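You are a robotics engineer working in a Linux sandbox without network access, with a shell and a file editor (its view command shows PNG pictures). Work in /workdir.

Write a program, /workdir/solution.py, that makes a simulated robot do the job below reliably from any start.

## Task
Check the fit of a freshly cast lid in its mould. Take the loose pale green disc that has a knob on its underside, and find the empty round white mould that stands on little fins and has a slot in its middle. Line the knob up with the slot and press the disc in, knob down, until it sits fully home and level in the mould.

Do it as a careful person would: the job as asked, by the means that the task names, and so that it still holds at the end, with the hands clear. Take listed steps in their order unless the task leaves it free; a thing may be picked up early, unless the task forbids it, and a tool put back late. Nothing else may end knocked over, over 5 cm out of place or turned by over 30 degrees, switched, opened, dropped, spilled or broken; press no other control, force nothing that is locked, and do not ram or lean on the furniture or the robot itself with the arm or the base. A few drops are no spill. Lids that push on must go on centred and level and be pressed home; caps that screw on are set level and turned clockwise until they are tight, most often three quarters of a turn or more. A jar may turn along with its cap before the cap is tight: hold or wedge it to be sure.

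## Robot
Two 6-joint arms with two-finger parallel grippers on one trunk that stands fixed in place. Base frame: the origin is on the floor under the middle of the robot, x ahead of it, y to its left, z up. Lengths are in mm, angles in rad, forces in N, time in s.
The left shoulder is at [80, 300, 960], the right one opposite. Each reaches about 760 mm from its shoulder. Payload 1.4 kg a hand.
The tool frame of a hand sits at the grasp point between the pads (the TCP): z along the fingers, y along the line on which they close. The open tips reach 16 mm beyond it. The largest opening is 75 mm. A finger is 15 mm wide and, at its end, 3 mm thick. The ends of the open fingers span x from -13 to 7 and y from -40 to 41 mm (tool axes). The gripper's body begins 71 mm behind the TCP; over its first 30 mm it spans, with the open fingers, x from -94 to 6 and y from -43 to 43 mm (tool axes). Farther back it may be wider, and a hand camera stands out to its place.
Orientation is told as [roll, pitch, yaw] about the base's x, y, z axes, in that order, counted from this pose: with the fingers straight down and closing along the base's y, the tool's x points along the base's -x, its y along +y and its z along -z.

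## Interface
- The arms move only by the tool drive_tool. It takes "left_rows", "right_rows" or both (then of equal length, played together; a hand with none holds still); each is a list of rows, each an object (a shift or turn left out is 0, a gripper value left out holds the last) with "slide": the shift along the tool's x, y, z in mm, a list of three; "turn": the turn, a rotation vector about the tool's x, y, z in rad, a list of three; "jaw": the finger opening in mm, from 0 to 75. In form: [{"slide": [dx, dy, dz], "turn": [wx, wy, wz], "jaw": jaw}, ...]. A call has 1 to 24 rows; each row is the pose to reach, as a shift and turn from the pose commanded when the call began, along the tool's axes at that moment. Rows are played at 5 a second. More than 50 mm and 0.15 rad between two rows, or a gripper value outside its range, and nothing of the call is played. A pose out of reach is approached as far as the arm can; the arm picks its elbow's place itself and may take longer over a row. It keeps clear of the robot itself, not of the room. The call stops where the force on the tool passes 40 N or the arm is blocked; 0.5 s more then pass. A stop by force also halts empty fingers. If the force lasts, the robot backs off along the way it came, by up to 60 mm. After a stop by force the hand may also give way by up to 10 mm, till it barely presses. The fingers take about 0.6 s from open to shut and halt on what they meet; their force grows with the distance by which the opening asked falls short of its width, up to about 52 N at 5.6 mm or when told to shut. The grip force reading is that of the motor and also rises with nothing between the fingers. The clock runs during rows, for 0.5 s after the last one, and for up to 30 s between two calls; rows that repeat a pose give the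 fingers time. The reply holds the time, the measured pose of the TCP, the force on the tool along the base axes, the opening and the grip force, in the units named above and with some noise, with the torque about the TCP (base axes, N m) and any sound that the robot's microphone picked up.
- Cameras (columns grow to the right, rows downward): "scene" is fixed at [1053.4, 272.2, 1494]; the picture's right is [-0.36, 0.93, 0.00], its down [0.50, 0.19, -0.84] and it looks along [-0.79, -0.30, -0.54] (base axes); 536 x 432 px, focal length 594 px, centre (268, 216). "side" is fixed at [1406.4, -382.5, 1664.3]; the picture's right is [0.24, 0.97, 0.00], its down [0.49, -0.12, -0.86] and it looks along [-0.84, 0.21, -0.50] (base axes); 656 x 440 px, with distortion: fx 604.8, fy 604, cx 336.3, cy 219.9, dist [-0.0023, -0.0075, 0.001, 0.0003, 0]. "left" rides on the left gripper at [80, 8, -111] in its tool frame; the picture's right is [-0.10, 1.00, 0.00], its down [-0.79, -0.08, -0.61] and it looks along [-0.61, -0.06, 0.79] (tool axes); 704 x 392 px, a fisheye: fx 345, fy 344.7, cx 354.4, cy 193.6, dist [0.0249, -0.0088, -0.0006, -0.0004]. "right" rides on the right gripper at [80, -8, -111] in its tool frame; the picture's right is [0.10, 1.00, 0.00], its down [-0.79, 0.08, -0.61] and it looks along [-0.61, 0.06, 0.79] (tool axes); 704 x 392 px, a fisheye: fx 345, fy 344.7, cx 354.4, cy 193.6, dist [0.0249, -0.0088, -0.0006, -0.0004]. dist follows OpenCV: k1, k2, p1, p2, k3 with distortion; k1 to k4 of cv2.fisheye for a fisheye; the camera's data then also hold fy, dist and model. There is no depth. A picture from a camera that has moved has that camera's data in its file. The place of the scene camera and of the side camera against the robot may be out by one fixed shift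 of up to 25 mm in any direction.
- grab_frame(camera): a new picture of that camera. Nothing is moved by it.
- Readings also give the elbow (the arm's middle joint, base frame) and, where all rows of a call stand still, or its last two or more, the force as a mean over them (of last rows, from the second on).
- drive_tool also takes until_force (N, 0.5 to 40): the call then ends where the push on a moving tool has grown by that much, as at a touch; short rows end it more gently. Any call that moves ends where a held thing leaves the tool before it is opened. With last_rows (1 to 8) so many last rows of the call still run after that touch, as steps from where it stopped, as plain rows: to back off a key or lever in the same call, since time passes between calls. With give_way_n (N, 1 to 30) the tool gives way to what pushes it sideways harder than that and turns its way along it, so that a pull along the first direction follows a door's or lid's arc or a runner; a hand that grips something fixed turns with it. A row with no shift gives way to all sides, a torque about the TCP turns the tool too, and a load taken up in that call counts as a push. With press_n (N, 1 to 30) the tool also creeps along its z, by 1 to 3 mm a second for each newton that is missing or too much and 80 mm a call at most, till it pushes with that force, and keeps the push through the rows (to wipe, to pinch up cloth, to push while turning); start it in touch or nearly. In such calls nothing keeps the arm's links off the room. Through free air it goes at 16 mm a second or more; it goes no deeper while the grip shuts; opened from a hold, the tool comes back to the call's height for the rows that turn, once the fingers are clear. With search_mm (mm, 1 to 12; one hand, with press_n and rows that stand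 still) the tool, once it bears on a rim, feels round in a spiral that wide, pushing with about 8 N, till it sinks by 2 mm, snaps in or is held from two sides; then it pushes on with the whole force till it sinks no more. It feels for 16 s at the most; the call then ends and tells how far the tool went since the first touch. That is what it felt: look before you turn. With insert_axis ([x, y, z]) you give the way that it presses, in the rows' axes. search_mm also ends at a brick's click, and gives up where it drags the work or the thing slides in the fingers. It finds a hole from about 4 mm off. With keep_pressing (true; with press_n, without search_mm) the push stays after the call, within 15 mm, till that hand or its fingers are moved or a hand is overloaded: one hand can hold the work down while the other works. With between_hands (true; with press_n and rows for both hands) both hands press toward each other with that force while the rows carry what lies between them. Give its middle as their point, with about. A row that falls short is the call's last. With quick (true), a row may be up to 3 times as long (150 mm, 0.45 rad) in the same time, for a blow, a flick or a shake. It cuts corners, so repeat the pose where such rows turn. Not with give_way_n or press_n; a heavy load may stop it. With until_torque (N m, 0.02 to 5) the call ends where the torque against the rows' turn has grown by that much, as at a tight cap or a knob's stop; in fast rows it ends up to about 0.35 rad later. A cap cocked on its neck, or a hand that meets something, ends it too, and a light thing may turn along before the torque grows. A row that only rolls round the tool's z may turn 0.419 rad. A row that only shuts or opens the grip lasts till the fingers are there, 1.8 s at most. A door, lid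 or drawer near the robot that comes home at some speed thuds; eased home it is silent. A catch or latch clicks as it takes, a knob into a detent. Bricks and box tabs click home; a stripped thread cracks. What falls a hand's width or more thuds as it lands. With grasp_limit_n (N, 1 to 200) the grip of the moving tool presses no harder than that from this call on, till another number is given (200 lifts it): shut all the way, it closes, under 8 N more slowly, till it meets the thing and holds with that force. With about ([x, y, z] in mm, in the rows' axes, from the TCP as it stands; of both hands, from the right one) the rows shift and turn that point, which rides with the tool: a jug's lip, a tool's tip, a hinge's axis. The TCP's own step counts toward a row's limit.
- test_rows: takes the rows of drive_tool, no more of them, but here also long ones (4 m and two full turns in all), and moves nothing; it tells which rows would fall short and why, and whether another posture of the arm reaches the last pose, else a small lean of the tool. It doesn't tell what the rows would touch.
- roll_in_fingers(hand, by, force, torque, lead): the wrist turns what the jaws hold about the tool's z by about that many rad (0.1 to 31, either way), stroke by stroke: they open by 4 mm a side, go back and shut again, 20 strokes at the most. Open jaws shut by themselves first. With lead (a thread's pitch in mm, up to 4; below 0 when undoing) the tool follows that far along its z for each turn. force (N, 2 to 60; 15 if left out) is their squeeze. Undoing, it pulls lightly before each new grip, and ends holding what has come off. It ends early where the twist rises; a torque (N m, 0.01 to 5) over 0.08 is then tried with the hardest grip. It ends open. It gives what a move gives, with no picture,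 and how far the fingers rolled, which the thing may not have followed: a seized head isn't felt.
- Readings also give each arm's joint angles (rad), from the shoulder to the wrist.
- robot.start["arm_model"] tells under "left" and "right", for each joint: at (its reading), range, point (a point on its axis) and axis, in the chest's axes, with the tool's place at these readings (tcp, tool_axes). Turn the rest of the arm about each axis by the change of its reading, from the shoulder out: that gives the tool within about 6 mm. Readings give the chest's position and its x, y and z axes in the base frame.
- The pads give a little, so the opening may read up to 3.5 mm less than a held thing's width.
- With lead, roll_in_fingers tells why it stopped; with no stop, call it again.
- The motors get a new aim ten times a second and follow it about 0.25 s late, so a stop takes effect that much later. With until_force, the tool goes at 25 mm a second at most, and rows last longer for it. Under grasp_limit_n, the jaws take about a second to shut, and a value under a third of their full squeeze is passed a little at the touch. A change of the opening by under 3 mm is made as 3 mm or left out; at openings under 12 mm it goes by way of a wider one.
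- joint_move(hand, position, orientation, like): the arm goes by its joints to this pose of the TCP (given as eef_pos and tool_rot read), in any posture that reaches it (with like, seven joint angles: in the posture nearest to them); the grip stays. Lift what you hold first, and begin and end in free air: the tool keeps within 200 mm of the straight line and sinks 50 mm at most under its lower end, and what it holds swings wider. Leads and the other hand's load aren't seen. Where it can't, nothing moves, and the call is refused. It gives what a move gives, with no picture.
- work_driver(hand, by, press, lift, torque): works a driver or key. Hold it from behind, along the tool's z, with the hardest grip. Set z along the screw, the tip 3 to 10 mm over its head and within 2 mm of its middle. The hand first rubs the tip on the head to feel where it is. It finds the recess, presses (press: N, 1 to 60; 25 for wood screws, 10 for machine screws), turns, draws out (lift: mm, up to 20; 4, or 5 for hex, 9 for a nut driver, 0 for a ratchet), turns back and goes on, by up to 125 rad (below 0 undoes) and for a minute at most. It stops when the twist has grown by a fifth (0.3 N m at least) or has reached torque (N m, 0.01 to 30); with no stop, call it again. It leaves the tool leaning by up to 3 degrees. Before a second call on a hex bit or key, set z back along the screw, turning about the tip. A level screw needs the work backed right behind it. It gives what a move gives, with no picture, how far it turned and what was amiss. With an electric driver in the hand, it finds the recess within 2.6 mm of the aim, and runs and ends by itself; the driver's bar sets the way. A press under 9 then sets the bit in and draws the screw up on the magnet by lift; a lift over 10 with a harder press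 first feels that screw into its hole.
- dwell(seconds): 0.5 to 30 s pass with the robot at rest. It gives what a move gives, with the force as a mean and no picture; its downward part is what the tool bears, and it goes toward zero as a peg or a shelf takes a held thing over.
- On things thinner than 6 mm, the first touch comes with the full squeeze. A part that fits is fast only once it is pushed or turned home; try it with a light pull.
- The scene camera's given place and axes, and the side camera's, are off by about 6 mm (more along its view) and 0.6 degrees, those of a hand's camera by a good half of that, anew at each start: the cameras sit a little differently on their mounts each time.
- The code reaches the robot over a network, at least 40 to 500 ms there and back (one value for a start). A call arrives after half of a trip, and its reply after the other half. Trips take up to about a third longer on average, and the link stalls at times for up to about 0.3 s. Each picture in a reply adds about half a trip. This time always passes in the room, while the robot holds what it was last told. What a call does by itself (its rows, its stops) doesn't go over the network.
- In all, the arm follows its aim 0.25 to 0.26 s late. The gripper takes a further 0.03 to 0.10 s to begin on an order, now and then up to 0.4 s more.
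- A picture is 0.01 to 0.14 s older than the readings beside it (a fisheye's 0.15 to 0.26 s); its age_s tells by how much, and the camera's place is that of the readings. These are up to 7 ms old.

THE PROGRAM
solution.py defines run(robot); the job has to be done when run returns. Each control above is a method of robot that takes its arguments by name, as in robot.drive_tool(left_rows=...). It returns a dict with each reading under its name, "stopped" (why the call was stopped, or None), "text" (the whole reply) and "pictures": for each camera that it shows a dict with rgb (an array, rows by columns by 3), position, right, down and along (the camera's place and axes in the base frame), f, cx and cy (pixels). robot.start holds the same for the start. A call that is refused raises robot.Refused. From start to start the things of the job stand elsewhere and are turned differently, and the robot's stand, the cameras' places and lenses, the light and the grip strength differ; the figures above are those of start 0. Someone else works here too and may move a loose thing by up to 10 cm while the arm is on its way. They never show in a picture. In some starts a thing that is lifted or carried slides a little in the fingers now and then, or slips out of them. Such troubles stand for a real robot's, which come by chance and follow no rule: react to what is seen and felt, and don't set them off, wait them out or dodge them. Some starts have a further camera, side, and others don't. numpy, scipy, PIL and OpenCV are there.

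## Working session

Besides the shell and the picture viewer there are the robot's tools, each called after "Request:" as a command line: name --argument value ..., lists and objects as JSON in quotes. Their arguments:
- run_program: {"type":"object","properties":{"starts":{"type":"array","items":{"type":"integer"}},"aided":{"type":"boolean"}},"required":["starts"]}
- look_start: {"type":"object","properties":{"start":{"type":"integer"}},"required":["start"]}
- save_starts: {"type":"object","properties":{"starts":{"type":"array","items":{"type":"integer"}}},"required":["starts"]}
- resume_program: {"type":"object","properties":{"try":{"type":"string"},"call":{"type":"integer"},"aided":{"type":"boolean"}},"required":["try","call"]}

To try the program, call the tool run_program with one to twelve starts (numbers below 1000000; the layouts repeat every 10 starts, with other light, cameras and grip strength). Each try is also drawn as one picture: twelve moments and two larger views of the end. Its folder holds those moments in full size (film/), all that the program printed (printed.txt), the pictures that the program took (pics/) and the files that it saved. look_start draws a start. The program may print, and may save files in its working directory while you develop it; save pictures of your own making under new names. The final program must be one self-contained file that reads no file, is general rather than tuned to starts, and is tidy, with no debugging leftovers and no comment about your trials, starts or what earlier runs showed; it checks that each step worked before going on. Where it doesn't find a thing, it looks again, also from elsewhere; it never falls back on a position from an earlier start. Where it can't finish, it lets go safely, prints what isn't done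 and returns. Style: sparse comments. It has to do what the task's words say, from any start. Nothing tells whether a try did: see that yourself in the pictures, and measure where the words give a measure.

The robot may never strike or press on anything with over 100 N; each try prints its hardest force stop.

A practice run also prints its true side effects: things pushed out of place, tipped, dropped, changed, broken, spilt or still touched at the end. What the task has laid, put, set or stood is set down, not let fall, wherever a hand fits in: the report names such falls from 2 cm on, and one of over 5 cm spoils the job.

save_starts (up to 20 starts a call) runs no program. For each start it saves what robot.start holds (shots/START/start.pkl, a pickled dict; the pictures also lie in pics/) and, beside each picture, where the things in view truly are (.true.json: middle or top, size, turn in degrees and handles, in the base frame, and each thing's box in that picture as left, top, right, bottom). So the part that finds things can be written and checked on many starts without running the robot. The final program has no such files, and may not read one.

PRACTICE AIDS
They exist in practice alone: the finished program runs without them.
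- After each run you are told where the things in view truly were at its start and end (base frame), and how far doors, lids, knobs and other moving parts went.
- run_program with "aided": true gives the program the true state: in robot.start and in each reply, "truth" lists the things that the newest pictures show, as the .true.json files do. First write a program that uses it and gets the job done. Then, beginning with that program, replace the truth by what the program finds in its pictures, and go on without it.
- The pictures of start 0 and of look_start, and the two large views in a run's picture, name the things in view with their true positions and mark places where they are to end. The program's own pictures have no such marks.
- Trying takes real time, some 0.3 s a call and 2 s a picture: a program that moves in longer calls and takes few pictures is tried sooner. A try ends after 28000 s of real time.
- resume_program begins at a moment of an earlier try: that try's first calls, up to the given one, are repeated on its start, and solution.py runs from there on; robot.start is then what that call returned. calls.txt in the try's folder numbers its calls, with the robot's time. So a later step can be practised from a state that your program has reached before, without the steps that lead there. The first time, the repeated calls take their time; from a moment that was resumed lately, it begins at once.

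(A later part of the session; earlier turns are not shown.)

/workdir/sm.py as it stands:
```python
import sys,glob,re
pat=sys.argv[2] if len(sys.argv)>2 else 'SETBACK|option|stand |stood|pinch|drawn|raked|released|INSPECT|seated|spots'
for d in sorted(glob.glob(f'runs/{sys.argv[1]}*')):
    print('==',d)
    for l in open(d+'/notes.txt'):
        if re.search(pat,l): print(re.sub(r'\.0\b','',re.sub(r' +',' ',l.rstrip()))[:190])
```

Request:
run_program --starts '[34,30,48,44]' --aided true

```text
start 34: the program ran to its end; ended at 363 s after 149 calls; force stops 0; side effects: none; picture: runs/017_start34/film.png
truly, at the start (base frame, mm): knobbed disc casting middle [544.0, -61.0, 913.0], turned -62.0 degrees; mould knob small top [593.0, 141.0, 930.0], turned -90.0 degrees; small finned lid mould middle [593.0, 141.0, 917.0], turned -90.0 degrees; mould drawer middle [553.0, 290.0, 775.0], slid to 0.0 (shut 0.0, open 360.0); thank-you card middle [655.0, 275.0, 900.0], turned -96.0 degrees; ink pad middle [649.0, 405.0, 907.0], turned -90.0 degrees; vibrator switch middle [625.0, -570.0, 929.0], turned to -0.0 degrees (shut 0.0, open 50.0); vibration dial middle [627.0, -622.0, 934.0], turned to 0.0 degrees (shut 0.0, open 120.0); finishing drawer middle [553.0, -290.0, 775.0], slid to 0.0 (shut 0.0, open 360.0); ink pad lid middle [722.0, 405.0, 903.0], turned to 180.0 degrees (shut 0.0, open 180.0)
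truly, at the end (base frame, mm): knobbed disc casting middle [592.0, 142.0, 922.0], turned -91.0 degrees; mould knob small top [592.0, 141.0, 930.0], turned -90.0 degrees; finishing drawer middle [553.0, -290.0, 775.0], slid to 0.0 (shut 0.0, open 360.0); small finned lid mould middle [592.0, 141.0, 917.0], turned -90.0 degrees; mould drawer middle [553.0, 290.0, 775.0], slid to 0.0 (shut 0.0, open 360.0); thank-you card middle [655.0, 275.0, 900.0], turned -96.0 degrees; ink pad middle [649.0, 405.0, 907.0], turned -90.0 degrees
truly, parts that move: mould drawer slides from 0 (shut) to 360 (open) mm: 0 at the start, 0 to 0 on the way, 0 at the end; vibrator switch turns from 0 (shut) to 50 (open) degrees: -0 at the start, -0 to -0 on the way, -0 at the end; vibration dial turns from 0 (shut) to 120 (open) degrees: 0 at the start, 0 to 0 on the way, 0 at the end; finishing drawer slides from 0 (shut) to 360 (open) mm: 0 at the start, 0 to 0 on the way, 0 at the end; ink pad lid turns from 0 (shut) to 180 (open) degrees: 180 at the start, 180 to 180 on the way, 180 at the end; small candle wick turns from -85 (shut) to 68 (open) degrees: 0 at the start, 0 to 0 on the way, 0 at the end; fourth pin of the small stand slides from -10 (shut) to 15 (open) mm: 0 at the start, 0 to 0 on the way, 0 at the end; small stand spiral plate turns from -25 (shut) to 40 (open) degrees: 0 at the start, 0 to 0 on the way, 0 at the end
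Setback: staged drop
The disc sits home and level in the mould.

start 30: the program ran to its end; ended at 243 s after 122 calls; force stops 0; side effects: none; picture: runs/017_start30/film.png
truly, at the start (base frame, mm): knobbed disc casting middle [475.0, -160.0, 913.0], turned 179.0 degrees; mould knob small top [546.0, 5.0, 930.0], turned 124.0 degrees; ink pad middle [649.0, 305.0, 907.0], turned -90.0 degrees; mould drawer middle [553.0, 190.0, 775.0], slid to 0.0 (shut 0.0, open 360.0); thank-you card middle [655.0, 175.0, 900.0], turned -96.0 degrees; small finned lid mould middle [546.0, 5.0, 917.0], turned 124.0 degrees; gift box lid middle [675.0, 460.0, 910.0], turned -87.0 degrees; finishing drawer middle [553.0, -390.0, 775.0], slid to 0.0 (shut 0.0, open 360.0); ink pad lid middle [722.0, 305.0, 903.0], turned to 180.0 degrees (shut 0.0, open 180.0)
truly, at the end (base frame, mm): knobbed disc casting middle [546.0, 5.0, 922.0], turned 126.0 degrees; mould knob small top [546.0, 5.0, 930.0], turned 124.0 degrees; mould drawer middle [553.0, 190.0, 775.0], slid to 0.0 (shut 0.0, open 360.0); ink pad middle [649.0, 305.0, 907.0], turned -90.0 degrees; finishing drawer middle [553.0, -390.0, 775.0], slid to 0.0 (shut 0.0, open 360.0); small finned lid mould middle [546.0, 5.0, 917.0], turned 124.0 degrees; thank-you card middle [655.0, 175.0, 900.0], turned -96.0 degrees
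truly, parts that move: mould drawer slides from 0 (shut) to 360 (open) mm: 0 at the start, 0 to 0 on the way, 0 at the end; finishing drawer slides from 0 (shut) to 360 (open) mm: 0 at the start, 0 to 0 on the way, 0 at the end; ink pad lid turns from 0 (shut) to 180 (open) degrees: 180 at the start, 180 to 180 on the way, 180 at the end; kitchen scale tare button slides from 0 (shut) to 2 (open) mm: -0 at the start, -0 to -0 on the way, -0 at the end; small spray bottle trigger turns from 0 (shut) to 20 (open) degrees: -0 at the start, -0 to -0 on the way, -0 at the end; fourth pin of the small stand slides from -10 (shut) to 15 (open) mm: 0 at the start, 0 to 0 on the way, 0 at the end; small candle wick turns from -85 (shut) to 68 (open) degrees: 0 at the start, 0 to 0 on the way, 0 at the end; third pin of the small stand slides from -10 (shut) to 15 (open) mm: 0 at the start, 0 to 0 on the way, 0 at the end
Setback: staged drop
Setback: the mould has moved
The disc sits home and level in the mould.

start 48: the program ran to its end; ended at 243 s after 103 calls; force stops 0; side effects: none; picture: runs/017_start48/film.png
truly, at the start (base frame, mm): knobbed disc casting middle [481.0, -140.0, 913.0], turned 106.0 degrees; mould knob small top [444.0, 51.0, 930.0], turned 73.0 degrees; small finned lid mould middle [444.0, 51.0, 917.0], turned 73.0 degrees; mould drawer middle [553.0, 240.0, 775.0], slid to 0.0 (shut 0.0, open 360.0); ink pad middle [649.0, 355.0, 907.0], turned -90.0 degrees; thank-you card middle [655.0, 225.0, 900.0], turned -96.0 degrees; ink pad lid middle [722.0, 355.0, 903.0], turned to 180.0 degrees (shut 0.0, open 180.0); finishing drawer middle [553.0, -340.0, 775.0], slid to 0.0 (shut 0.0, open 360.0); gift box lid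 middle [675.0, 510.0, 910.0], turned -87.0 degrees; vibrator switch middle [625.0, -620.0, 929.0], turned to -0.0 degrees (shut 0.0, open 50.0)
truly, at the end (base frame, mm): knobbed disc casting middle [444.0, 51.0, 922.0], turned 73.0 degrees; mould knob small top [444.0, 51.0, 930.0], turned 73.0 degrees; small finned lid mould middle [444.0, 51.0, 917.0], turned 73.0 degrees; mould drawer middle [553.0, 240.0, 775.0], slid to 0.0 (shut 0.0, open 360.0); finishing drawer middle [553.0, -340.0, 775.0], slid to 0.0 (shut 0.0, open 360.0); ink pad middle [649.0, 355.0, 907.0], turned -90.0 degrees; thank-you card middle [655.0, 225.0, 900.0], turned -96.0 degrees
truly, parts that move: mould drawer slides from 0 (shut) to 360 (open) mm: 0 at the start, 0 to 0 on the way, 0 at the end; ink pad lid turns from 0 (shut) to 180 (open) degrees: 180 at the start, 180 to 180 on the way, 180 at the end; finishing drawer slides from 0 (shut) to 360 (open) mm: 0 at the start, 0 to 0 on the way, 0 at the end; vibrator switch turns from 0 (shut) to 50 (open) degrees: -0 at the start, -0 to -0 on the way, -0 at the end; large candle wick turns from -85 (shut) to 68 (open) degrees: 0 at the start, 0 to 0 on the way, 0 at the end; small candle wick turns from -85 (shut) to 68 (open) degrees: 0 at the start, 0 to 0 on the way, 0 at the end; fourth pin of the small stand slides from -10 (shut) to 15 (open) mm: 0 at the start, 0 to 0 on the way, 0 at the end
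Setback: staged drop
The disc sits home and level in the mould.

start 44: the program ran to its end; ended at 262 s after 126 calls; force stops 0; side effects: none; picture: runs/017_start44/film.png
truly, at the start (base frame, mm): knobbed disc casting middle [544.0, -61.0, 913.0], turned -62.0 degrees; mould knob small top [593.0, 141.0, 930.0], turned -90.0 degrees; small finned lid mould middle [593.0, 141.0, 917.0], turned -90.0 degrees; mould drawer middle [553.0, 290.0, 775.0], slid to 0.0 (shut 0.0, open 360.0); thank-you card middle [655.0, 275.0, 900.0], turned -96.0 degrees; ink pad middle [649.0, 405.0, 907.0], turned -90.0 degrees; vibrator switch middle [625.0, -570.0, 929.0], turned to -0.0 degrees (shut 0.0, open 50.0); vibration dial middle [627.0, -622.0, 934.0], turned to 0.0 degrees (shut 0.0, open 120.0); finishing drawer middle [553.0, -290.0, 775.0], slid to 0.0 (shut 0.0, open 360.0); ink pad lid middle [722.0, 405.0, 903.0], turned to 180.0 degrees (shut 0.0, open 180.0)
truly, at the end (base frame, mm): knobbed disc casting middle [592.0, 141.0, 922.0], turned -90.0 degrees; mould knob small top [593.0, 141.0, 930.0], turned -90.0 degrees; finishing drawer middle [553.0, -290.0, 775.0], slid to 0.0 (shut 0.0, open 360.0); small finned lid mould middle [593.0, 141.0, 917.0], turned -90.0 degrees; mould drawer middle [553.0, 290.0, 775.0], slid to 0.0 (shut 0.0, open 360.0); thank-you card middle [655.0, 275.0, 900.0], turned -96.0 degrees; ink pad middle [649.0, 405.0, 907.0], turned -90.0 degrees
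truly, parts that move: mould drawer slides from 0 (shut) to 360 (open) mm: 0 at the start, 0 to 0 on the way, 0 at the end; vibrator switch turns from 0 (shut) to 50 (open) degrees: -0 at the start, -0 to -0 on the way, -0 at the end; vibration dial turns from 0 (shut) to 120 (open) degrees: 0 at the start, 0 to 0 on the way, 0 at the end; finishing drawer slides from 0 (shut) to 360 (open) mm: 0 at the start, 0 to 0 on the way, 0 at the end; ink pad lid turns from 0 (shut) to 180 (open) degrees: 180 at the start, 180 to 180 on the way, 180 at the end; small candle wick turns from -85 (shut) to 68 (open) degrees: 0 at the start, 0 to 0 on the way, 0 at the end; first pin of the small stand slides from -10 (shut) to 15 (open) mm: 0 at the start, 0 to 0 on the way, 0 at the end; fourth pin of the small stand slides from -10 (shut) to 15 (open) mm: 0 at the start, 0 to 0 on the way, 0 at the end
Setback: staged drop
The disc sits home and level in the mould.
```

```bash
cd /workdir; python sm.py 017 ' X |support|righted' | sed 's/np.float64//g;s/array//g' | cut -c1-150; python ev.py 017 | cut -c1-500
```

```text
== runs/017_start30
52 X dropped 20 TRUTH [520, 12, 944] 22 7 | [546, 5, 930] 34
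== runs/017_start34
52 X dropped 36 TRUTH [558, 158, 948] 0 0 | [593, 141, 930] 0
83 support ((1.0732637857650102), ([570.85, 143.84, 950.61]), 38.376511505519034) TRUTH [577, 153, 943] 168 34 | [592, 141, 930] 0
94 righted TRUTH [571, 154, 943] 167 0 | [592, 141, 930] 0
112 support ((1.8271590353319422), ([564. , 148.08, 952.66]), 0.16317614510118778) TRUTH [571, 154, 943] 167 0 | [592, 141, 930] 0
== runs/017_start44
52 X dropped 8 TRUTH [586, 151, 943] 1 0 | [593, 141, 930] 0
73 support ((2.246688954811791), ([579.05, 146.52, 953.96]), 1.2769240036012872) TRUTH [586, 151, 943] 1 0 | [593, 141, 930] 0
== runs/017_start48
43 X dropped 20 TRUTH [423, 57, 943] 162 0 | [444, 51, 930] 163
66 support ((1.8149259347403208), ([409.28, 68.2 , 955.71]), 0.11477958212593513) TRUTH [423, 57, 943] 162 0 | [444, 51, 930] 163
017_start30 123 rel 13 slid 2 side 52:SB[staged drop] 55:SB[the mould has moved] 64:stoo(913,0) 111:rele(922,0) 117:rubb
017_start34 150 rel 5 slid 0 side 52:SB[staged drop] 59:MOVED16/t34 63:rubb 91:MOVED7/t2 94:righ 138:rele(922,0) 144:rubb
017_start44 127 rel 13 slid 0 side 52:SB[staged drop] 115:rele(922,0) 121:rubb
017_start48 104 rel 4 slid 1 side 43:SB[staged drop] 92:rele(922,0) 98:rubb
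```

```bash
cd /workdir && sh mk.sh e_job.py && wc -l src/*.py solution.py && cat mk.sh && cat src/a_geom.py src/b_vision.py
```

```text
   117 src/a_geom.py
   277 src/b_vision.py
   193 src/c_world.py
   243 src/d_sight.py
    29 src/dev.py
   587 src/e_job.py
    17 src/x1.py
    89 src/x2.py
    71 src/x3.py
    41 src/x4.py
    15 src/x5.py
  1446 solution.py
  3125 total
cat src/a_geom.py src/b_vision.py src/c_world.py src/d_sight.py src/$1 src/dev.py > solution.py
"""Seat the knobbed disc in its slotted mould. Lengths in mm, angles in rad, poses are 4 x 4 matrices."""
import copy
import math

import cv2
import numpy as np
from numpy.linalg import inv, norm

# The disc: origin in its top face, x along the knob, which is half an ellipse.
DISC_R, DISC_T, KNOB_LONG, KNOB_DEEP, KNOB_THICK = 35.25, 4.5, 14.65, 21.75, 2.44
TIPPED = math.atan2(KNOB_DEEP, DISC_R - 2.7)
# The mould: origin in the plane of its rim, x along the slot.
MOULD_R, MOULD_H, PLATE_T, BEVEL, RECESS_R, RECESS_D = 48.0, 34.9, 9.35, 1.9, 35.4, 4.75
SLOT_LONG, SLOT_WIDE, FIN_R, FIN_THICK = 15.6, 3.15, 47.0, 2.4
# The robot.
UPPER_ARM, FOREARM, WRIST_LINK, FOREARM_BEND, MAX_STRETCH = 264.0, 252.2, 74.0, math.atan2(60, 245), 509.0
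WRIST_TO_TCP = np.array([44, 0, 166.3])
JOINT_RANGE = np.array([[-2.5, -1.535, 0.04, -1.535, -1.535, -2.059], [2.5, 2.059, 3.05, 1.535, 1.535, 2.059]])
FINGER = np.array([[-35.7, 1.2, -20], [-6.0, -0.2, 13.2], [5.5, 0.2, 15.7], [6.75, 2.6, 15.5], [6.85, 7.55, -12.4],
                   [6.9, 21.15, -45]])
FINGERTIP = np.array([6.3, 0, 15.6])
OPEN = 75.0
BENCH_GUESS = 900.0

X, Y, Z = np.eye(3)
SHOULDER = np.eye(6)[1]
DOWN = np.diag([-1.0, 1, -1])
deg = math.radians


def rot(w):
    return cv2.Rodrigues(np.asarray(w, float))[0]


def pose(p=(0, 0, 0), R=np.eye(3)):
    T = np.eye(4)
    T[:3, :3], T[:3, 3] = R, p
    return T


def turn(w):
    return pose(R=rot(w))


def raised(T, height):
    return pose(Z * height) @ T


def backed(T, distance):
    return T @ pose(-Z * distance)


def twist(x):
    return pose(x[:3], rot(x[3:]))


def diff(A, B):
    """The twist that takes A to B, in A's axes."""
    D = inv(A) @ B
    return np.concatenate([D[:3, 3], cv2.Rodrigues(D[:3, :3])[0].ravel()])


def apply(T, P):
    return P @ T[:3, :3].T + T[:3, 3]


def unit(v):
    return v / np.maximum(norm(v, axis=-1, keepdims=True), 1e-9)


def heading(a):
    return np.array([math.cos(a), math.sin(a), 0])


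def leaning(azimuth, tilt):
    """The tool's axes with the fingers leaning out by tilt towards azimuth."""
    return rot(Z * azimuth) @ rot(-Y * tilt) @ DOWN


def slope(T):
    return math.acos(np.clip(T[2, 2], -1, 1))


def low_side(T):
    return math.atan2(T[1, 2], T[0, 2])


def forward(q, base):
    swing, pitch = rot(Z * q[0]), q[1] + q[2] + q[3] - math.pi
    angles, links = np.array([q[1], q[1] + q[2] - FOREARM_BEND, pitch]), [UPPER_ARM, FOREARM, -WRIST_LINK]
    R = swing @ rot(Y * pitch) @ rot(X * q[4]) @ rot(Z * q[5]) @ DOWN
    return pose(base + swing @ [20 + np.sin(angles) @ links, 0, np.cos(angles) @ links] + R @ WRIST_TO_TCP, R)


def inverse(T, base):
    """Joint angles for tool poses, and by how much each pose lies beyond the stretched arm."""
    x, y, z = np.moveaxis(T[..., :3, 3] - T[..., :3, :3] @ WRIST_TO_TCP - base, -1, 0)
    swing, M = np.arctan2(y, x), T[..., :3, :3] @ DOWN
    c, s = np.cos(swing)[..., None], np.sin(swing)[..., None]
    out, side = c * M[..., 0, :] + s * M[..., 1, :], c * M[..., 1, :] - s * M[..., 0, :]
    pitch = np.arctan2(out[..., 2], M[..., 2, 2])
    r, z = np.hypot(x, y) - 20 + WRIST_LINK * np.sin(pitch), z + WRIST_LINK * np.cos(pitch)
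    far = np.hypot(r, z)
    d = np.clip(far, 20, UPPER_ARM + FOREARM - 0.01)
    shoulder = np.arctan2(r, z) - np.arccos((UPPER_ARM ** 2 + d * d - FOREARM ** 2) / (2 * UPPER_ARM * d))
    elbow = FOREARM_BEND + np.arccos((d * d - UPPER_ARM ** 2 - FOREARM ** 2) / (2 * UPPER_ARM * FOREARM))
    wrist = [pitch - shoulder - elbow + math.pi, np.arcsin(np.clip(-side[..., 2], -1, 1)), np.arctan2(side[..., 0], side[..., 1])]
    return np.stack([swing, shoulder, elbow] + wrist, -1), np.maximum(0.0, far - d)


def joint_room(q):
    """How far the arm is from its limits, roughly in mm."""
    bend = np.maximum(0, q[..., 2] - FOREARM_BEND)
    stretch = np.sqrt(UPPER_ARM ** 2 + FOREARM ** 2 + 2 * UPPER_ARM * FOREARM * np.cos(bend))
    return np.minimum(MAX_STRETCH - stretch, 150 * np.minimum(q - JOINT_RANGE[0], JOINT_RANGE[1] - q).min(-1))


# An outline model maps the eye's place to rows of point (3), tangent (3), weight and polarity.

def edge(P, T, weight=1.0, polarity=0):
    return np.column_stack([P, T, np.broadcast_to(weight, len(P)), np.full(len(P), polarity)])


def segment(a, b, n):
    a, b = np.array(a, float), np.array(b, float)
    return a + np.outer((np.arange(n) + 0.5) / n, b - a), np.tile((b - a) / n, (n, 1))


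def crossing(P, eye, z):
    """Radius at which the line of sight to P crosses the level z; nan if it doesn't."""
    s = (z - P[:, 2]) / (eye[2] - P[:, 2] + 1e-9)
    return np.where((s > 0) & (s < 1), norm((P + s[:, None] * (eye - P))[:, :2], axis=1), np.nan)


RING = np.array([heading(a) for a in (np.arange(120) + 0.5) * math.pi / 60])
ROUND = np.cross(Z, RING) * math.pi / 60
ARCH = np.array([[KNOB_LONG * math.cos(a), 0, -DISC_T - KNOB_DEEP * math.sin(a)] for a in np.linspace(0, math.pi, 41)])


def mould_model(eye):
    P = RING * RECESS_R
    far = ((P - eye) * RING).sum(1) > 0.15 * norm(eye)
    floor = P - Z * RECESS_D
    parts = [edge(P, ROUND * RECESS_R, far & (eye[2] > 8), 1),
             edge(floor, ROUND * RECESS_R, far & (crossing(floor, eye, 0) < RECESS_R - 0.3), -1)]
    corners = np.array([[1, 1, 1], [-1, 1, 1], [-1, -1, 1], [1, -1, 1], [1, 1, 1]]) * [SLOT_LONG, SLOT_WIDE, -RECESS_D]
    for i in range(4):
        P, T = segment(corners[i], corners[i + 1], 4 if i % 2 else 16)
        parts.append(edge(P, T, 1.5 * (crossing(P, eye, 0) < RECESS_R - 1), 1))
    r = MOULD_R - BEVEL
    for z, up in ((-BEVEL, 1), (BEVEL - PLATE_T, -1)):
        P = RING * r + Z * z
        a, b = ((eye - P) * RING).sum(1), (eye[2] - z) * up
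        graze = np.arctan2(b, a) - np.sign(b) * np.arccos(np.clip(BEVEL / np.hypot(a, b), 0, 1))
        P = P + BEVEL * (RING * np.cos(graze)[:, None] + np.outer(np.sin(graze) * up, Z))
        parts.append(edge(P, ROUND * r, 0.7 * ((graze > 0) & (graze < math.pi / 2))))
    parts.append(flanks(eye, MOULD_R, -BEVEL, BEVEL - PLATE_T))
    for k in range(4):
        Q = rot(Z * k * math.pi / 2)
        e = eye @ Q
        for y in (FIN_THICK, -FIN_THICK):
            for upright, (P, T) in enumerate([segment((25, y, -MOULD_H), (FIN_R, y, -MOULD_H), 10),
                                              segment((FIN_R, y, 1 - MOULD_H), (FIN_R, y, -PLATE_T - 1), 12)]):
                facing = e[1] * np.sign(y) > FIN_THICK + 2 or (upright and e[0] > FIN_R)
                behind = (e[0] < 0) & (abs(y + P[:, 0] / (P[:, 0] - e[0] + 1e-9) * (e[1] - y)) < FIN_R + 2)
                behind |= crossing(P, e, 1.5 - PLATE_T) < MOULD_R + 1
                parts.append(edge(P @ Q.T, T @ Q.T, 0.7 * (facing & ~behind)))
    return np.vstack(parts)


def flanks(eye, r, top, bottom):
    a, b = math.atan2(eye[1], eye[0]), math.acos(min(1, r / (norm(eye[:2]) + 1e-9)))
    return np.vstack([edge(*segment(p + Z * top, p + Z * bottom, 4), 1.5) for p in (r * heading(a + b), r * heading(a - b))])


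def plate_model(eye):
    P = RING * DISC_R
    near = ((eye - P) * RING).sum(1) > 0
    return np.vstack([edge(P, ROUND * DISC_R, near | (eye[2] > 0)),
                      edge(P - Z * DISC_T, ROUND * DISC_R, near | (eye[2] < -DISC_T)),
                      flanks(eye, DISC_R, -0.6, 0.6 - DISC_T)])


def knob_model(eye):
    T, parts = np.diff(ARCH, axis=0), []
    for side in (1, -1):
        P = ARCH[1:] - T / 2 + Y * side * KNOB_THICK
        face, band = eye[1] * side > KNOB_THICK, ((eye - P) * np.cross(T, Y)).sum(1) > 0
        under_plate = crossing(P, eye, -DISC_T) < DISC_R + 1
        parts.append(edge(P, T, (face | band) * np.where(face & band, 0.6, 1) * ~under_plate))
    return np.vstack(parts)


def disc_model(eye):
    return np.vstack([plate_model(eye), knob_model(eye)])


def surround_model(eye):
    return edge(RING * MOULD_R - Z * BEVEL, ROUND * MOULD_R)


def finger_model(jaw):
    parts = []
    for side in (1, -1):
        V = (FINGER + Y * jaw / 2) * [1, side, 1]
        parts += [edge(*segment(*V[i:i + 2][::side], n), 1, -1) for i, n in enumerate((20, 6, 4, 14, 14))]
    return lambda eye: np.vstack(parts)


def in_mould(P):
    r, z = np.hypot(P[..., 0], P[..., 1]), P[..., 2]
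    return (r < MOULD_R + 0.5) & (z > -PLATE_T) & (z < 0.3) & ~((r < RECESS_R - 0.3) & (z > 0.3 - RECESS_D))


def in_disc(P):
    x, y, z = np.moveaxis(P, -1, 0)
    knob = (abs(y) < KNOB_THICK + 1.5) & (np.hypot(x / (KNOB_LONG + 1), (z + DISC_T) / (KNOB_DEEP + 1)) < 1)
    return (z < 1) & (knob | (np.hypot(x, y) < DISC_R + 1) & (z > -DISC_T - 1))


class Fit:
    """A model's pose in a camera's frame; score is the share of its visible outline that lies on edges."""

    def __init__(self, T, score=0.0, mass=0.0, seen=0.0, info=np.zeros((6, 6))):
        self.T, self.score, self.mass, self.seen, self.info = T, score, mass, seen, info


def stiffness(shift, angle):
    return np.diag(1 / np.concatenate([np.broadcast_to(shift, 3), np.broadcast_to(angle, 3)]) ** 2.0)


class View:
    PAD = 200

    def __init__(self, picture):
        self.rgb = np.asarray(picture["rgb"]).astype(np.float32)
        U, _, V = np.linalg.svd(np.column_stack([picture["right"], picture["down"], picture["along"]]))
        self.given = pose(picture["position"], U @ V)
        self.f = np.array([picture["f"], picture.get("fy", picture["f"])])
        self.centre = np.array([picture["cx"], picture["cy"]])
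        self.fisheye = picture.get("model") == "fisheye"
        dist = list(picture.get("dist", [0, 0]))
        self.lens = (dist if self.fisheye else dist[:2])[::-1] + [1]
        mix = np.array([[0.3, 0.5, 0.2], [-0.5, 1, -0.5], [0.4, 0, -0.4]], np.float32)
        self.tones = cv2.GaussianBlur(self.rgb @ mix.T, (0, 0), 0.7)
        self.gx, self.gy = cv2.Scharr(self.tones, -1, 1, 0) / 32, cv2.Scharr(self.tones, -1, 0, 1) / 32
        self.grain = 1 + 3 * float(np.median(abs(self.gx[..., 0])))
        red, green, blue = np.log(cv2.GaussianBlur(self.rgb, (0, 0), 1.2) + 4).transpose(2, 0, 1)
        green, bench = green - (red + blue) / 2, self.tones[..., 0] >= np.percentile(self.tones[..., 0], 75)
        self.green, self.light = green - np.median(green[bench]), self.tones[..., 0] / np.median(self.tones[bench, 0])
        self.free = np.zeros(self.rgb.shape[:2], np.uint8)
        self.free[3:-3, 3:-3] = 2
        self.mount, self.jaw, self.solids, self.maps = np.eye(4), 0.0, {}, None

    def project(self, P):
        r = np.maximum(np.hypot(P[..., 0], P[..., 1]), 1e-9)
        t = np.arctan2(r, P[..., 2]) if self.fisheye else r / np.maximum(P[..., 2], 1)
        return P[..., :2] * (t * np.polyval(self.lens, np.minimum(t, 2) ** 2) / r)[..., None] * self.f + self.centre

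    def ray(self, uv):
        x = (uv - self.centre) / self.f
        t = d = max(norm(x), 1e-9)
        for _ in range(4):
            t = d / np.polyval(self.lens, min(t, 2) ** 2)
        t = t if self.fisheye else math.atan(t)
        return np.append(x * math.sin(t) / d, math.cos(t))

    def mask_hand(self, mount, jaw):
        """In free, 0 is out of sight, 1 a finger and 2 open view."""
        self.mount, self.jaw = mount, jaw
        finger = np.vstack([[-45, 1, -58], FINGER, [7, 26, -58]]) + Y * jaw / 2
        body = np.array([[11, -72, -54], [11, 72, -54], [11, 72, -110], [11, -72, -110]])
        for V, value in ((finger, 1), (finger * [1, -1, 1], 1), (body, 0)):
            P = np.vstack([segment(a, b, 12)[0] for a, b in zip(V, np.roll(V, 1, 0))])
            shape = cv2.fillPoly(np.zeros_like(self.free), [np.int32(self.project(apply(inv(mount), P)))], 1)
            covered = cv2.dilate(shape, np.ones((9, 9))) > 0
            self.free[covered] = np.minimum(self.free[covered], value)

    def without_mould(self, T):
        """This view with the edges of the mould at T wiped out: its recess has the very outline of the disc."""
        other, wiped = copy.copy(self), np.ones(self.free.shape, np.float32)
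        for r, z in ((RECESS_R, 0), (RECESS_R, -RECESS_D), (MOULD_R - 0.5, -0.5), (MOULD_R - 0.5, 0.5 - PLATE_T)):
            cv2.polylines(wiped, [np.int32(16 * self.project(apply(T, RING * r + Z * z)))], True, 0, 3, shift=4)
        other.gx, other.gy, other.free = self.gx * wiped[..., None], self.gy * wiped[..., None], self.free * np.uint8(wiped)
        other.maps, other.solids = None, {in_mould: T}
        return other

    def at(self, image, uv):
        i = np.round(uv).astype(int)
        return image[np.clip(i[..., 1], 0, image.shape[0] - 1), np.clip(i[..., 0], 0, image.shape[1] - 1)]

    def sample(self, image, P):
        """The image's values at those of the points that are in open view."""
        uv = self.project(P)
        return self.at(image, uv)[self.visible(P, uv) & (P[:, 2] > 0)]

    def patches(self, mask, camera, level, smallest, largest):
        """Places, on the given level, of the patches in mask whose length lies within the bounds."""
        _, _, boxes, middles = cv2.connectedComponentsWithStats(np.uint8(mask & (self.free == 2)))
        for box, uv in zip(boxes[1:], middles[1:]):
            ray = camera[:3, :3] @ self.ray(uv)
            far = (level - camera[2, 3]) / min(ray[2], -1e-3)
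            if box[4] > 4 and far > 60 and smallest < max(box[2:4]) * far / self.f[0] < largest:
                yield camera[:3, 3] + far * ray

    def outline(self, model, T):
        E = model(inv(T)[:3, 3])
        E = E[E[:, 6] > 0]
        P = apply(T, E[:, :3])
        uv = self.project(P)
        d = (self.project(P + 0.01 * E[:, 3:6] @ T[:3, :3].T) - uv) * 100
        return E[:, :3], uv, unit(d)[:, ::-1] * [-1, 1], E[:, 6] * np.minimum(1, norm(d, axis=1) / 2), E[:, 7]

    def visible(self, P, uv):
        between_fingers = abs(apply(self.mount, P)[:, 1]) < self.jaw / 2 + 2.5
        ok = self.at(self.free, uv) + between_fingers >= 2
        for inside, T in self.solids.items():
            ok &= ~inside(apply(inv(T), P[:, None] - unit(P)[:, None] * np.arange(0, 105, 3)[:, None])).any(1)
        return ok

    def peaks(self, uv, normal, polarity, reach):
        """Offsets and strengths of the edges along each normal."""
        d = np.arange(-reach, reach + 0.01, 0.5)
        grid = (uv[:, None] + normal[:, None] * d[:, None]).astype(np.float32)
        gx, gy = (cv2.remap(g, grid[..., 0], grid[..., 1], cv2.INTER_CUBIC) for g in (self.gx, self.gy))
        nx, ny = normal.T[:, :, None, None]
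        across, along = gx * nx + gy * ny, norm(gy * nx - gx * ny, axis=2)[:, 1:-1]
        g = np.where(polarity[:, None] != 0, np.maximum(0, across[..., 0] * polarity[:, None]), norm(across, axis=2))
        left, mid, right = g[:, :-2], g[:, 1:-1], g[:, 2:]
        peak = (mid > left) & (mid >= right)
        offset = d[1:-1] + peak * 0.25 * (left - right) / np.minimum(left - 2 * mid + right, -1e-6)
        q = np.maximum(mid - 1.5 * along, 0) ** 2
        return offset, peak * q / (q + self.grain ** 2)

    def refine(self, model, T, prior=stiffness(30, 0.2), widths=(3, 2, 1.3, 0.9, 0.6), guess=None):
        guess = T if guess is None else guess
        for width in widths:
            P, uv, normal, weight, polarity = self.outline(model, T)
            ok = self.visible(apply(T, P), uv)
            if ok.sum() < 15:
                return Fit(T)
            seen = weight[ok].sum() / weight.sum()
            P, uv, normal, weight, polarity = P[ok], uv[ok], normal[ok], weight[ok], polarity[ok]
            J = np.column_stack([((self.project(apply(T @ twist(e * 1e-4), P)) - uv) * normal).sum(1) * 1e4 for e in np.eye(6)])
            offset, strength = self.peaks(uv, normal, polarity, math.ceil(2.5 * width) + 1)
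            x, back = np.zeros(6), prior @ diff(T, guess)
            for _ in range(6):
                match = strength * np.exp(-0.5 * ((offset - (J @ x)[:, None]) / width) ** 2)
                total = match.sum(1)
                W = weight * total / (total + 0.25) / max(width, 1) ** 2
                info = J.T @ (J * W[:, None])
                x = np.linalg.solve(info + prior, J.T @ (W * (match * offset).sum(1) / (total + 1e-9)) + back)
            T = T @ twist(x)
        mass = float(weight @ match.max(1))
        return Fit(T, mass / weight.sum(), mass, seen, info)

    def evidence(self, model, T, width=0.7):
        """Outline found on edges, less a charge for outline that is missing."""
        P, uv, normal, weight, polarity = self.outline(model, T)
        if not len(P):
            return 0.0
        offset, strength = self.peaks(uv, normal, polarity, 3)
        match = (strength * np.exp(-0.5 * (offset / width) ** 2)).max(1)
        return float((weight * self.visible(apply(T, P), uv)) @ (match - 0.25))

    def edge_maps(self):
        if self.maps is None:
            self.maps = []
            for c, s, _ in (heading(k * math.pi / 12) for k in range(12)):
                across, along, row = self.gx * c + self.gy * s, norm(self.gy * c - self.gx * s, axis=2), []
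                for g in (norm(across, axis=2), across[..., 0], -across[..., 0]):
                    q = np.maximum(g - 2 * along, 0) ** 2
                    q = (q / (q + self.grain ** 2) * (self.free == 2)).astype(np.float32)
                    q = cv2.GaussianBlur(cv2.dilate(q, np.ones((3, 3))), (0, 0), 1.0)
                    row.append(np.pad((q - 0.6 * cv2.blur(q, (21, 21)))[::2, ::2], self.PAD))
                self.maps.append(row)
        return self.maps

    def slide(self, model, T, reach):
        """Shift the outline over the picture, by up to reach pixels, to where it fits best."""
        _, uv, normal, weight, polarity = self.outline(model, T)
        maps, r = self.edge_maps(), int(min(reach / 2, self.PAD / 2))
        way = np.round(np.arctan2(normal[:, 1], normal[:, 0]) * 12 / math.pi).astype(int) % 24
        kind = (polarity * np.where(way >= 12, -1, 1)).astype(int)
        votes = np.zeros((2 * r + 1, 2 * r + 1), np.float32)
        for (u, v), k, j, w in zip((np.round(uv / 2).astype(int) + self.PAD).tolist(), way % 12, kind, np.float32(weight)):
            m = maps[k][j]
            if r <= u < m.shape[1] - r and r <= v < m.shape[0] - r:
                votes += w * m[v - r:v + r + 1, u - r:u + r + 1]
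        v, u = np.unravel_index(votes.argmax(), votes.shape)
        middle = self.project(T[:3, 3])
        return votes.max() / weight.sum(), turn(np.cross(self.ray(middle), self.ray(middle + [2 * (u - r), 2 * (v - r)]))) @ T
```

```bash
cd /workdir && cat src/c_world.py src/dev.py
```

```text
class Setback(Exception):
    """A step didn't work; the job is taken up again from a fresh look."""


class Estimate:
    """Kalman filter over each arm's joint errors (a fixed and a wandering part), the bench height and the things."""
    BENCH, MOULD, DISC = 24, slice(25, 28), slice(28, 33)
    WANDER, PLAY = deg(0.4), deg(0.08)

    def __init__(self):
        arm = [deg(1.5)] + [deg(2.8)] * 5 + [self.WANDER] * 6
        self.x, self.P = np.zeros(33), np.diag(np.array(arm * 2 + [6] + [0] * 8) ** 2)
        self.x[self.BENCH] = BENCH_GUESS

    def reset(self, part, value, spread):
        self.x[part], self.P[part], self.P[:, part] = value, 0, 0
        self.P[part, part] = np.diag(np.square(spread))

    def moved(self, first, way):
        part, keep = slice(first + 6, first + 12), math.exp(-way / 1.5)
        self.x[part] *= keep
        self.P[part] *= keep
        self.P[:, part] *= keep
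        self.P[part, part] += np.eye(6) * (self.WANDER ** 2 * (1 - keep ** 2) + self.PLAY ** 2 * min(1, way / 0.01))

    def linearise(self, seen):
        T = seen(self.x)
        return T, np.column_stack([diff(T, seen(self.x + e * 1e-3)) * 1e3 for e in np.eye(len(self.x))])

    def predict(self, seen):
        T, J = self.linearise(seen)
        return T, J @ self.P @ J.T

    def update(self, seen, T, noise):
        before = self.x
        for _ in range(3):
            G, J = self.linearise(seen)
            gain = self.P @ J.T @ inv(J @ self.P @ J.T + noise)
            self.x = before + gain @ (diff(G, T) + J @ (self.x - before))
        self.P = self.P - gain @ J @ self.P
        self.P = (self.P + self.P.T) / 2


class Arm:
    """Takes true tool poses and drives the joints to them, pushing through their friction."""
    FRICTION = np.array([4, 12, 12, 12, 8, 7]) * 1e-3
    STIFFNESS = np.array([80, 80, 80, 13, 13, 13]) * 1e3

    def __init__(self, robot, side, estimate):
        self.robot, self.side, self.estimate = robot, side, estimate
        self.first, self.sign = (0, 1) if side == "left" else (12, -1)
        self.base = np.round(robot.start["chest position"], -1) + [60, 300 * self.sign, 0]
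        self.q, self.parked = None, False
        self.read(robot.start)
        self.aim, self.lag = self.q, np.array([self.FRICTION, -self.FRICTION])
        picture = robot.grab_frame(camera=side)["pictures"][side]
        self.mount, self.mount_score = inv(forward(self.q, self.base)) @ View(picture).given, 0.0
        self.view(picture)

    def read(self, reply):
        """The tool's pose and the joint angles are both read coarsely; together they are finer."""
        roll, pitch, yaw = reply[self.side + "_tool_rot"]
        q = inverse(pose(reply[self.side + "_eef_pos"], rot(Z * yaw) @ rot(Y * pitch) @ rot(X * roll) @ DOWN), self.base)[0]
        a = reply[self.side + "_joint angles"]
        gap = np.array([-self.sign * a[0], a[1], a[3], a[4], self.sign * (a[5] - math.pi / 2), self.sign * a[6]]) - q
        if abs(gap).max() < 0.03:
            J = np.column_stack([diff(forward(q, self.base), forward(q + e * 1e-3, self.base)) * 1e3 for e in np.eye(6)])
            q = q + np.linalg.solve(J.T @ stiffness(0.2, 1e-3) @ J * 6e-4 ** 2 + np.eye(6), gap)
        if self.q is not None:
            self.estimate.moved(self.first, norm(q - self.q))
        self.q, self.jaw, self.reply = q, reply[self.side + "_gripper_width"], reply

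    def view(self, picture=None):
        """A picture of the hand's camera. The open fingers in it tell how the camera sits on its mount."""
        view = View(picture or self.robot.grab_frame(camera=self.side)["pictures"][self.side])
        if self.jaw > OPEN - 1 and self.mount_score < 0.88:
            fit = view.refine(finger_model(self.jaw), inv(self.mount), stiffness(7, 0.005), (12, 8, 5, 3, 2, 1.2, 0.7))
            if fit.score > max(0.55, self.mount_score):
                self.mount, self.mount_score = inv(fit.T), fit.score
        view.mask_hand(self.mount, self.jaw)
        return view

    def errors(self, x=None):
        x = self.estimate.x if x is None else x
        return x[self.first:self.first + 6] + x[self.first + 6:self.first + 12]

    def pose_at(self, q, x=None):
        return forward(q + self.errors(x), self.base)

    def tool(self):
        return self.pose_at(self.q)

    def camera(self, x=None):
        return self.pose_at(self.q, x) @ self.mount

    def solve(self, T):
        q, beyond = inverse(T, self.base)
        q = q - self.errors()
        return q, joint_room(q) - beyond

    def room(self, T):
        return self.solve(T)[1]

    def joints(self, T):
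        q, room = self.solve(T)
        if room < 0:
            raise Setback("a pose is out of the %s arm's reach" % self.side)
        return q

    def azimuth(self, p):
        return math.atan2(p[1] - self.base[1], p[0] - self.base[0])

    def distance(self, p):
        return norm(p[:2] - self.base[:2])

    def jacobian(self, q, point):
        return np.column_stack([apply(self.pose_at(q + e * 1e-3), point) - apply(self.pose_at(q), point) for e in np.eye(6)]) * 1e3

    def divide(self, knots, pace, angle):
        path = []
        for a, b in zip(knots, knots[1:]):
            d = diff(forward(a, self.base), forward(b, self.base))
            path += list(np.linspace(a, b, 1 + math.ceil(max(norm(d[:3]) / pace, norm(d[3:]) / angle, 0.01)))[1:])
        return path

    def send(self, aims, jaw=None):
        aims = self.divide([self.aim] + aims, 45, 0.135)
        for i in range(0, len(aims), 24):
            start, rows = forward(self.aim, self.base), []
            for q in aims[i:i + 24]:
                d = diff(start, forward(q, self.base))
                rows.append({"slide": d[:3].tolist(), "turn": d[3:].tolist(), **({} if jaw is None else {"jaw": jaw})})
            self.read(self.robot.drive_tool(**{self.side + "_rows": rows}))
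            self.aim, self.parked, stopped = q, False, self.reply["stopped"]
            if stopped:
                self.settle()
                raise Setback("the %s arm was stopped: %s" % (self.side, stopped))

    def settle(self):
        """Bring the arm's command to where the arm is."""
        reply, self.aim = self.reply, self.q
        if "now the measured one" not in reply["text"]:
            self.read(self.robot.joint_move(hand=self.side, position=list(reply[self.side + "_eef_pos"]),
                                            orientation=list(reply[self.side + "_tool_rot"]),
                                            like=list(reply[self.side + "_joint angles"])))

    def follow(self, knots, pace=30.0, jaw=None, free=True):
        """Pass through the joint angles at pace mm a row. In free air, what is left short tunes the push."""
        path = self.divide([self.q] + list(knots), pace, min(0.1, pace / 200))
        marks, n = np.vstack([self.q, path]), len(path)
        ways = [np.sign(d) * (abs(d) > 1.5e-3) for d in (marks[min(i + 3, n)] - marks[max(i - 2, 0)] for i in range(n))]
        rest = np.clip(self.lag.mean(0), -self.FRICTION / 3, self.FRICTION / 3)
        aims = [q + np.select([way > 0, way < 0], list(self.lag), rest) for q, way in zip(path, ways)]
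        self.send(aims + aims[-1:] * 2 + [path[-1] + rest], jaw)
        short = path[-1] - self.q
        note('moved', self.side, n, np.round(short * 1e3), 'jaw', self.jaw)
        if free and abs(short).max() > 0.06:
            self.settle()
            raise Setback("the %s arm fell short of its goal" % self.side)
        if free:
            share = 0.15 * abs(ways[-1]) + 0.35 * np.clip([ways[-1], -ways[-1]], 0, 1)
            self.lag = np.clip(self.lag + share * np.clip(short, -0.008, 0.008), -2.5 * self.FRICTION, 2.5 * self.FRICTION)

    def go(self, goal, pace=8.0, **options):
        """A straight line to the goal."""
        here, end = self.tool(), self.joints(goal)
        d = diff(here, goal)
        n = math.ceil(norm(d[:3]) / max(pace, 15) + 0.01)
        q, room = self.solve(np.array([here @ twist(d * i / n) for i in range(1, n + 1)]))
        self.follow(list(q[:-1][room[:-1] > 0]) + [end], pace, **options)

    def trim(self, point, shift, free=True):
        """Shift a point by the wrist alone, which is far finer than the whole arm. Given x and y only, z is left open."""
        J = self.jacobian(self.q, apply(inv(self.tool()), point))[:len(shift), 3:5]
        self.follow([self.q + np.r_[0, 0, 0, np.linalg.lstsq(J, shift, rcond=0.1)[0], 0]], 4, free=free)

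    def lift(self, height, pace=8.0, free=False):
        """Up or down by the shoulder alone, which needs no room to reach."""
        self.follow([self.q + SHOULDER * height / self.jacobian(self.q, FINGERTIP)[2, 1]], pace, free=free)

    def push(self, poses, forces):
        """Pass through the poses, aiming so far beyond each that the soft joints bear on the fingertips with its force."""
        aims = []
        for T, force in zip(poses, forces):
            q = self.joints(T)
            give = self.jacobian(q, FINGERTIP).T @ force / self.STIFFNESS
            aims.append(q + self.lag.mean(0) + give + np.clip(give / 2, -self.FRICTION / 2, self.FRICTION / 2))
        self.send(aims)

    def fingers(self, jaw):
        self.send([self.aim] * 4, jaw)




import pickle, time
np.set_printoptions(precision=2, suppress=True, linewidth=200)
NOTES = []
def note(*a, **k):
    NOTES.append((len(Recorder.log), ' '.join(x if isinstance(x, str) else ('%.2f' % x if isinstance(x, float) else str(x)) for x in a), k))
class Recorder:
    log = []
    def __init__(s, robot):
        s.robot, s.start, s.Refused = robot, robot.start, robot.Refused
        s.log.append(('start', {}, robot.start))
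    def __getattr__(s, name):
        def call(**kw):
            r = getattr(s.robot, name)(**kw); s.log.append((name, kw, r)); return r
        return call
def truth(name='knobbed disc casting'):
    for _, _, r in Recorder.log[::-1]:
        for t in r.get('truth') or []:
            if t['name'] == name: return t
def truths():
    t, m = truth(), truth('mould knob small')
    return 'TRUTH %s %s %s | %s %s' % (t['centre'], (t['yaw'] + 90) % 180, t['tilt'], m['top'], (m['yaw'] + 90) % 180) if t and m else ''
_run = run
def run(robot):
    try: _run(Recorder(robot))
    finally:
        pickle.dump((Recorder.log, NOTES), open('log.pkl', 'wb'))
        open('notes.txt', 'w').write('\n'.join('%d %s' % n[:2] for n in NOTES) + '\n')
```

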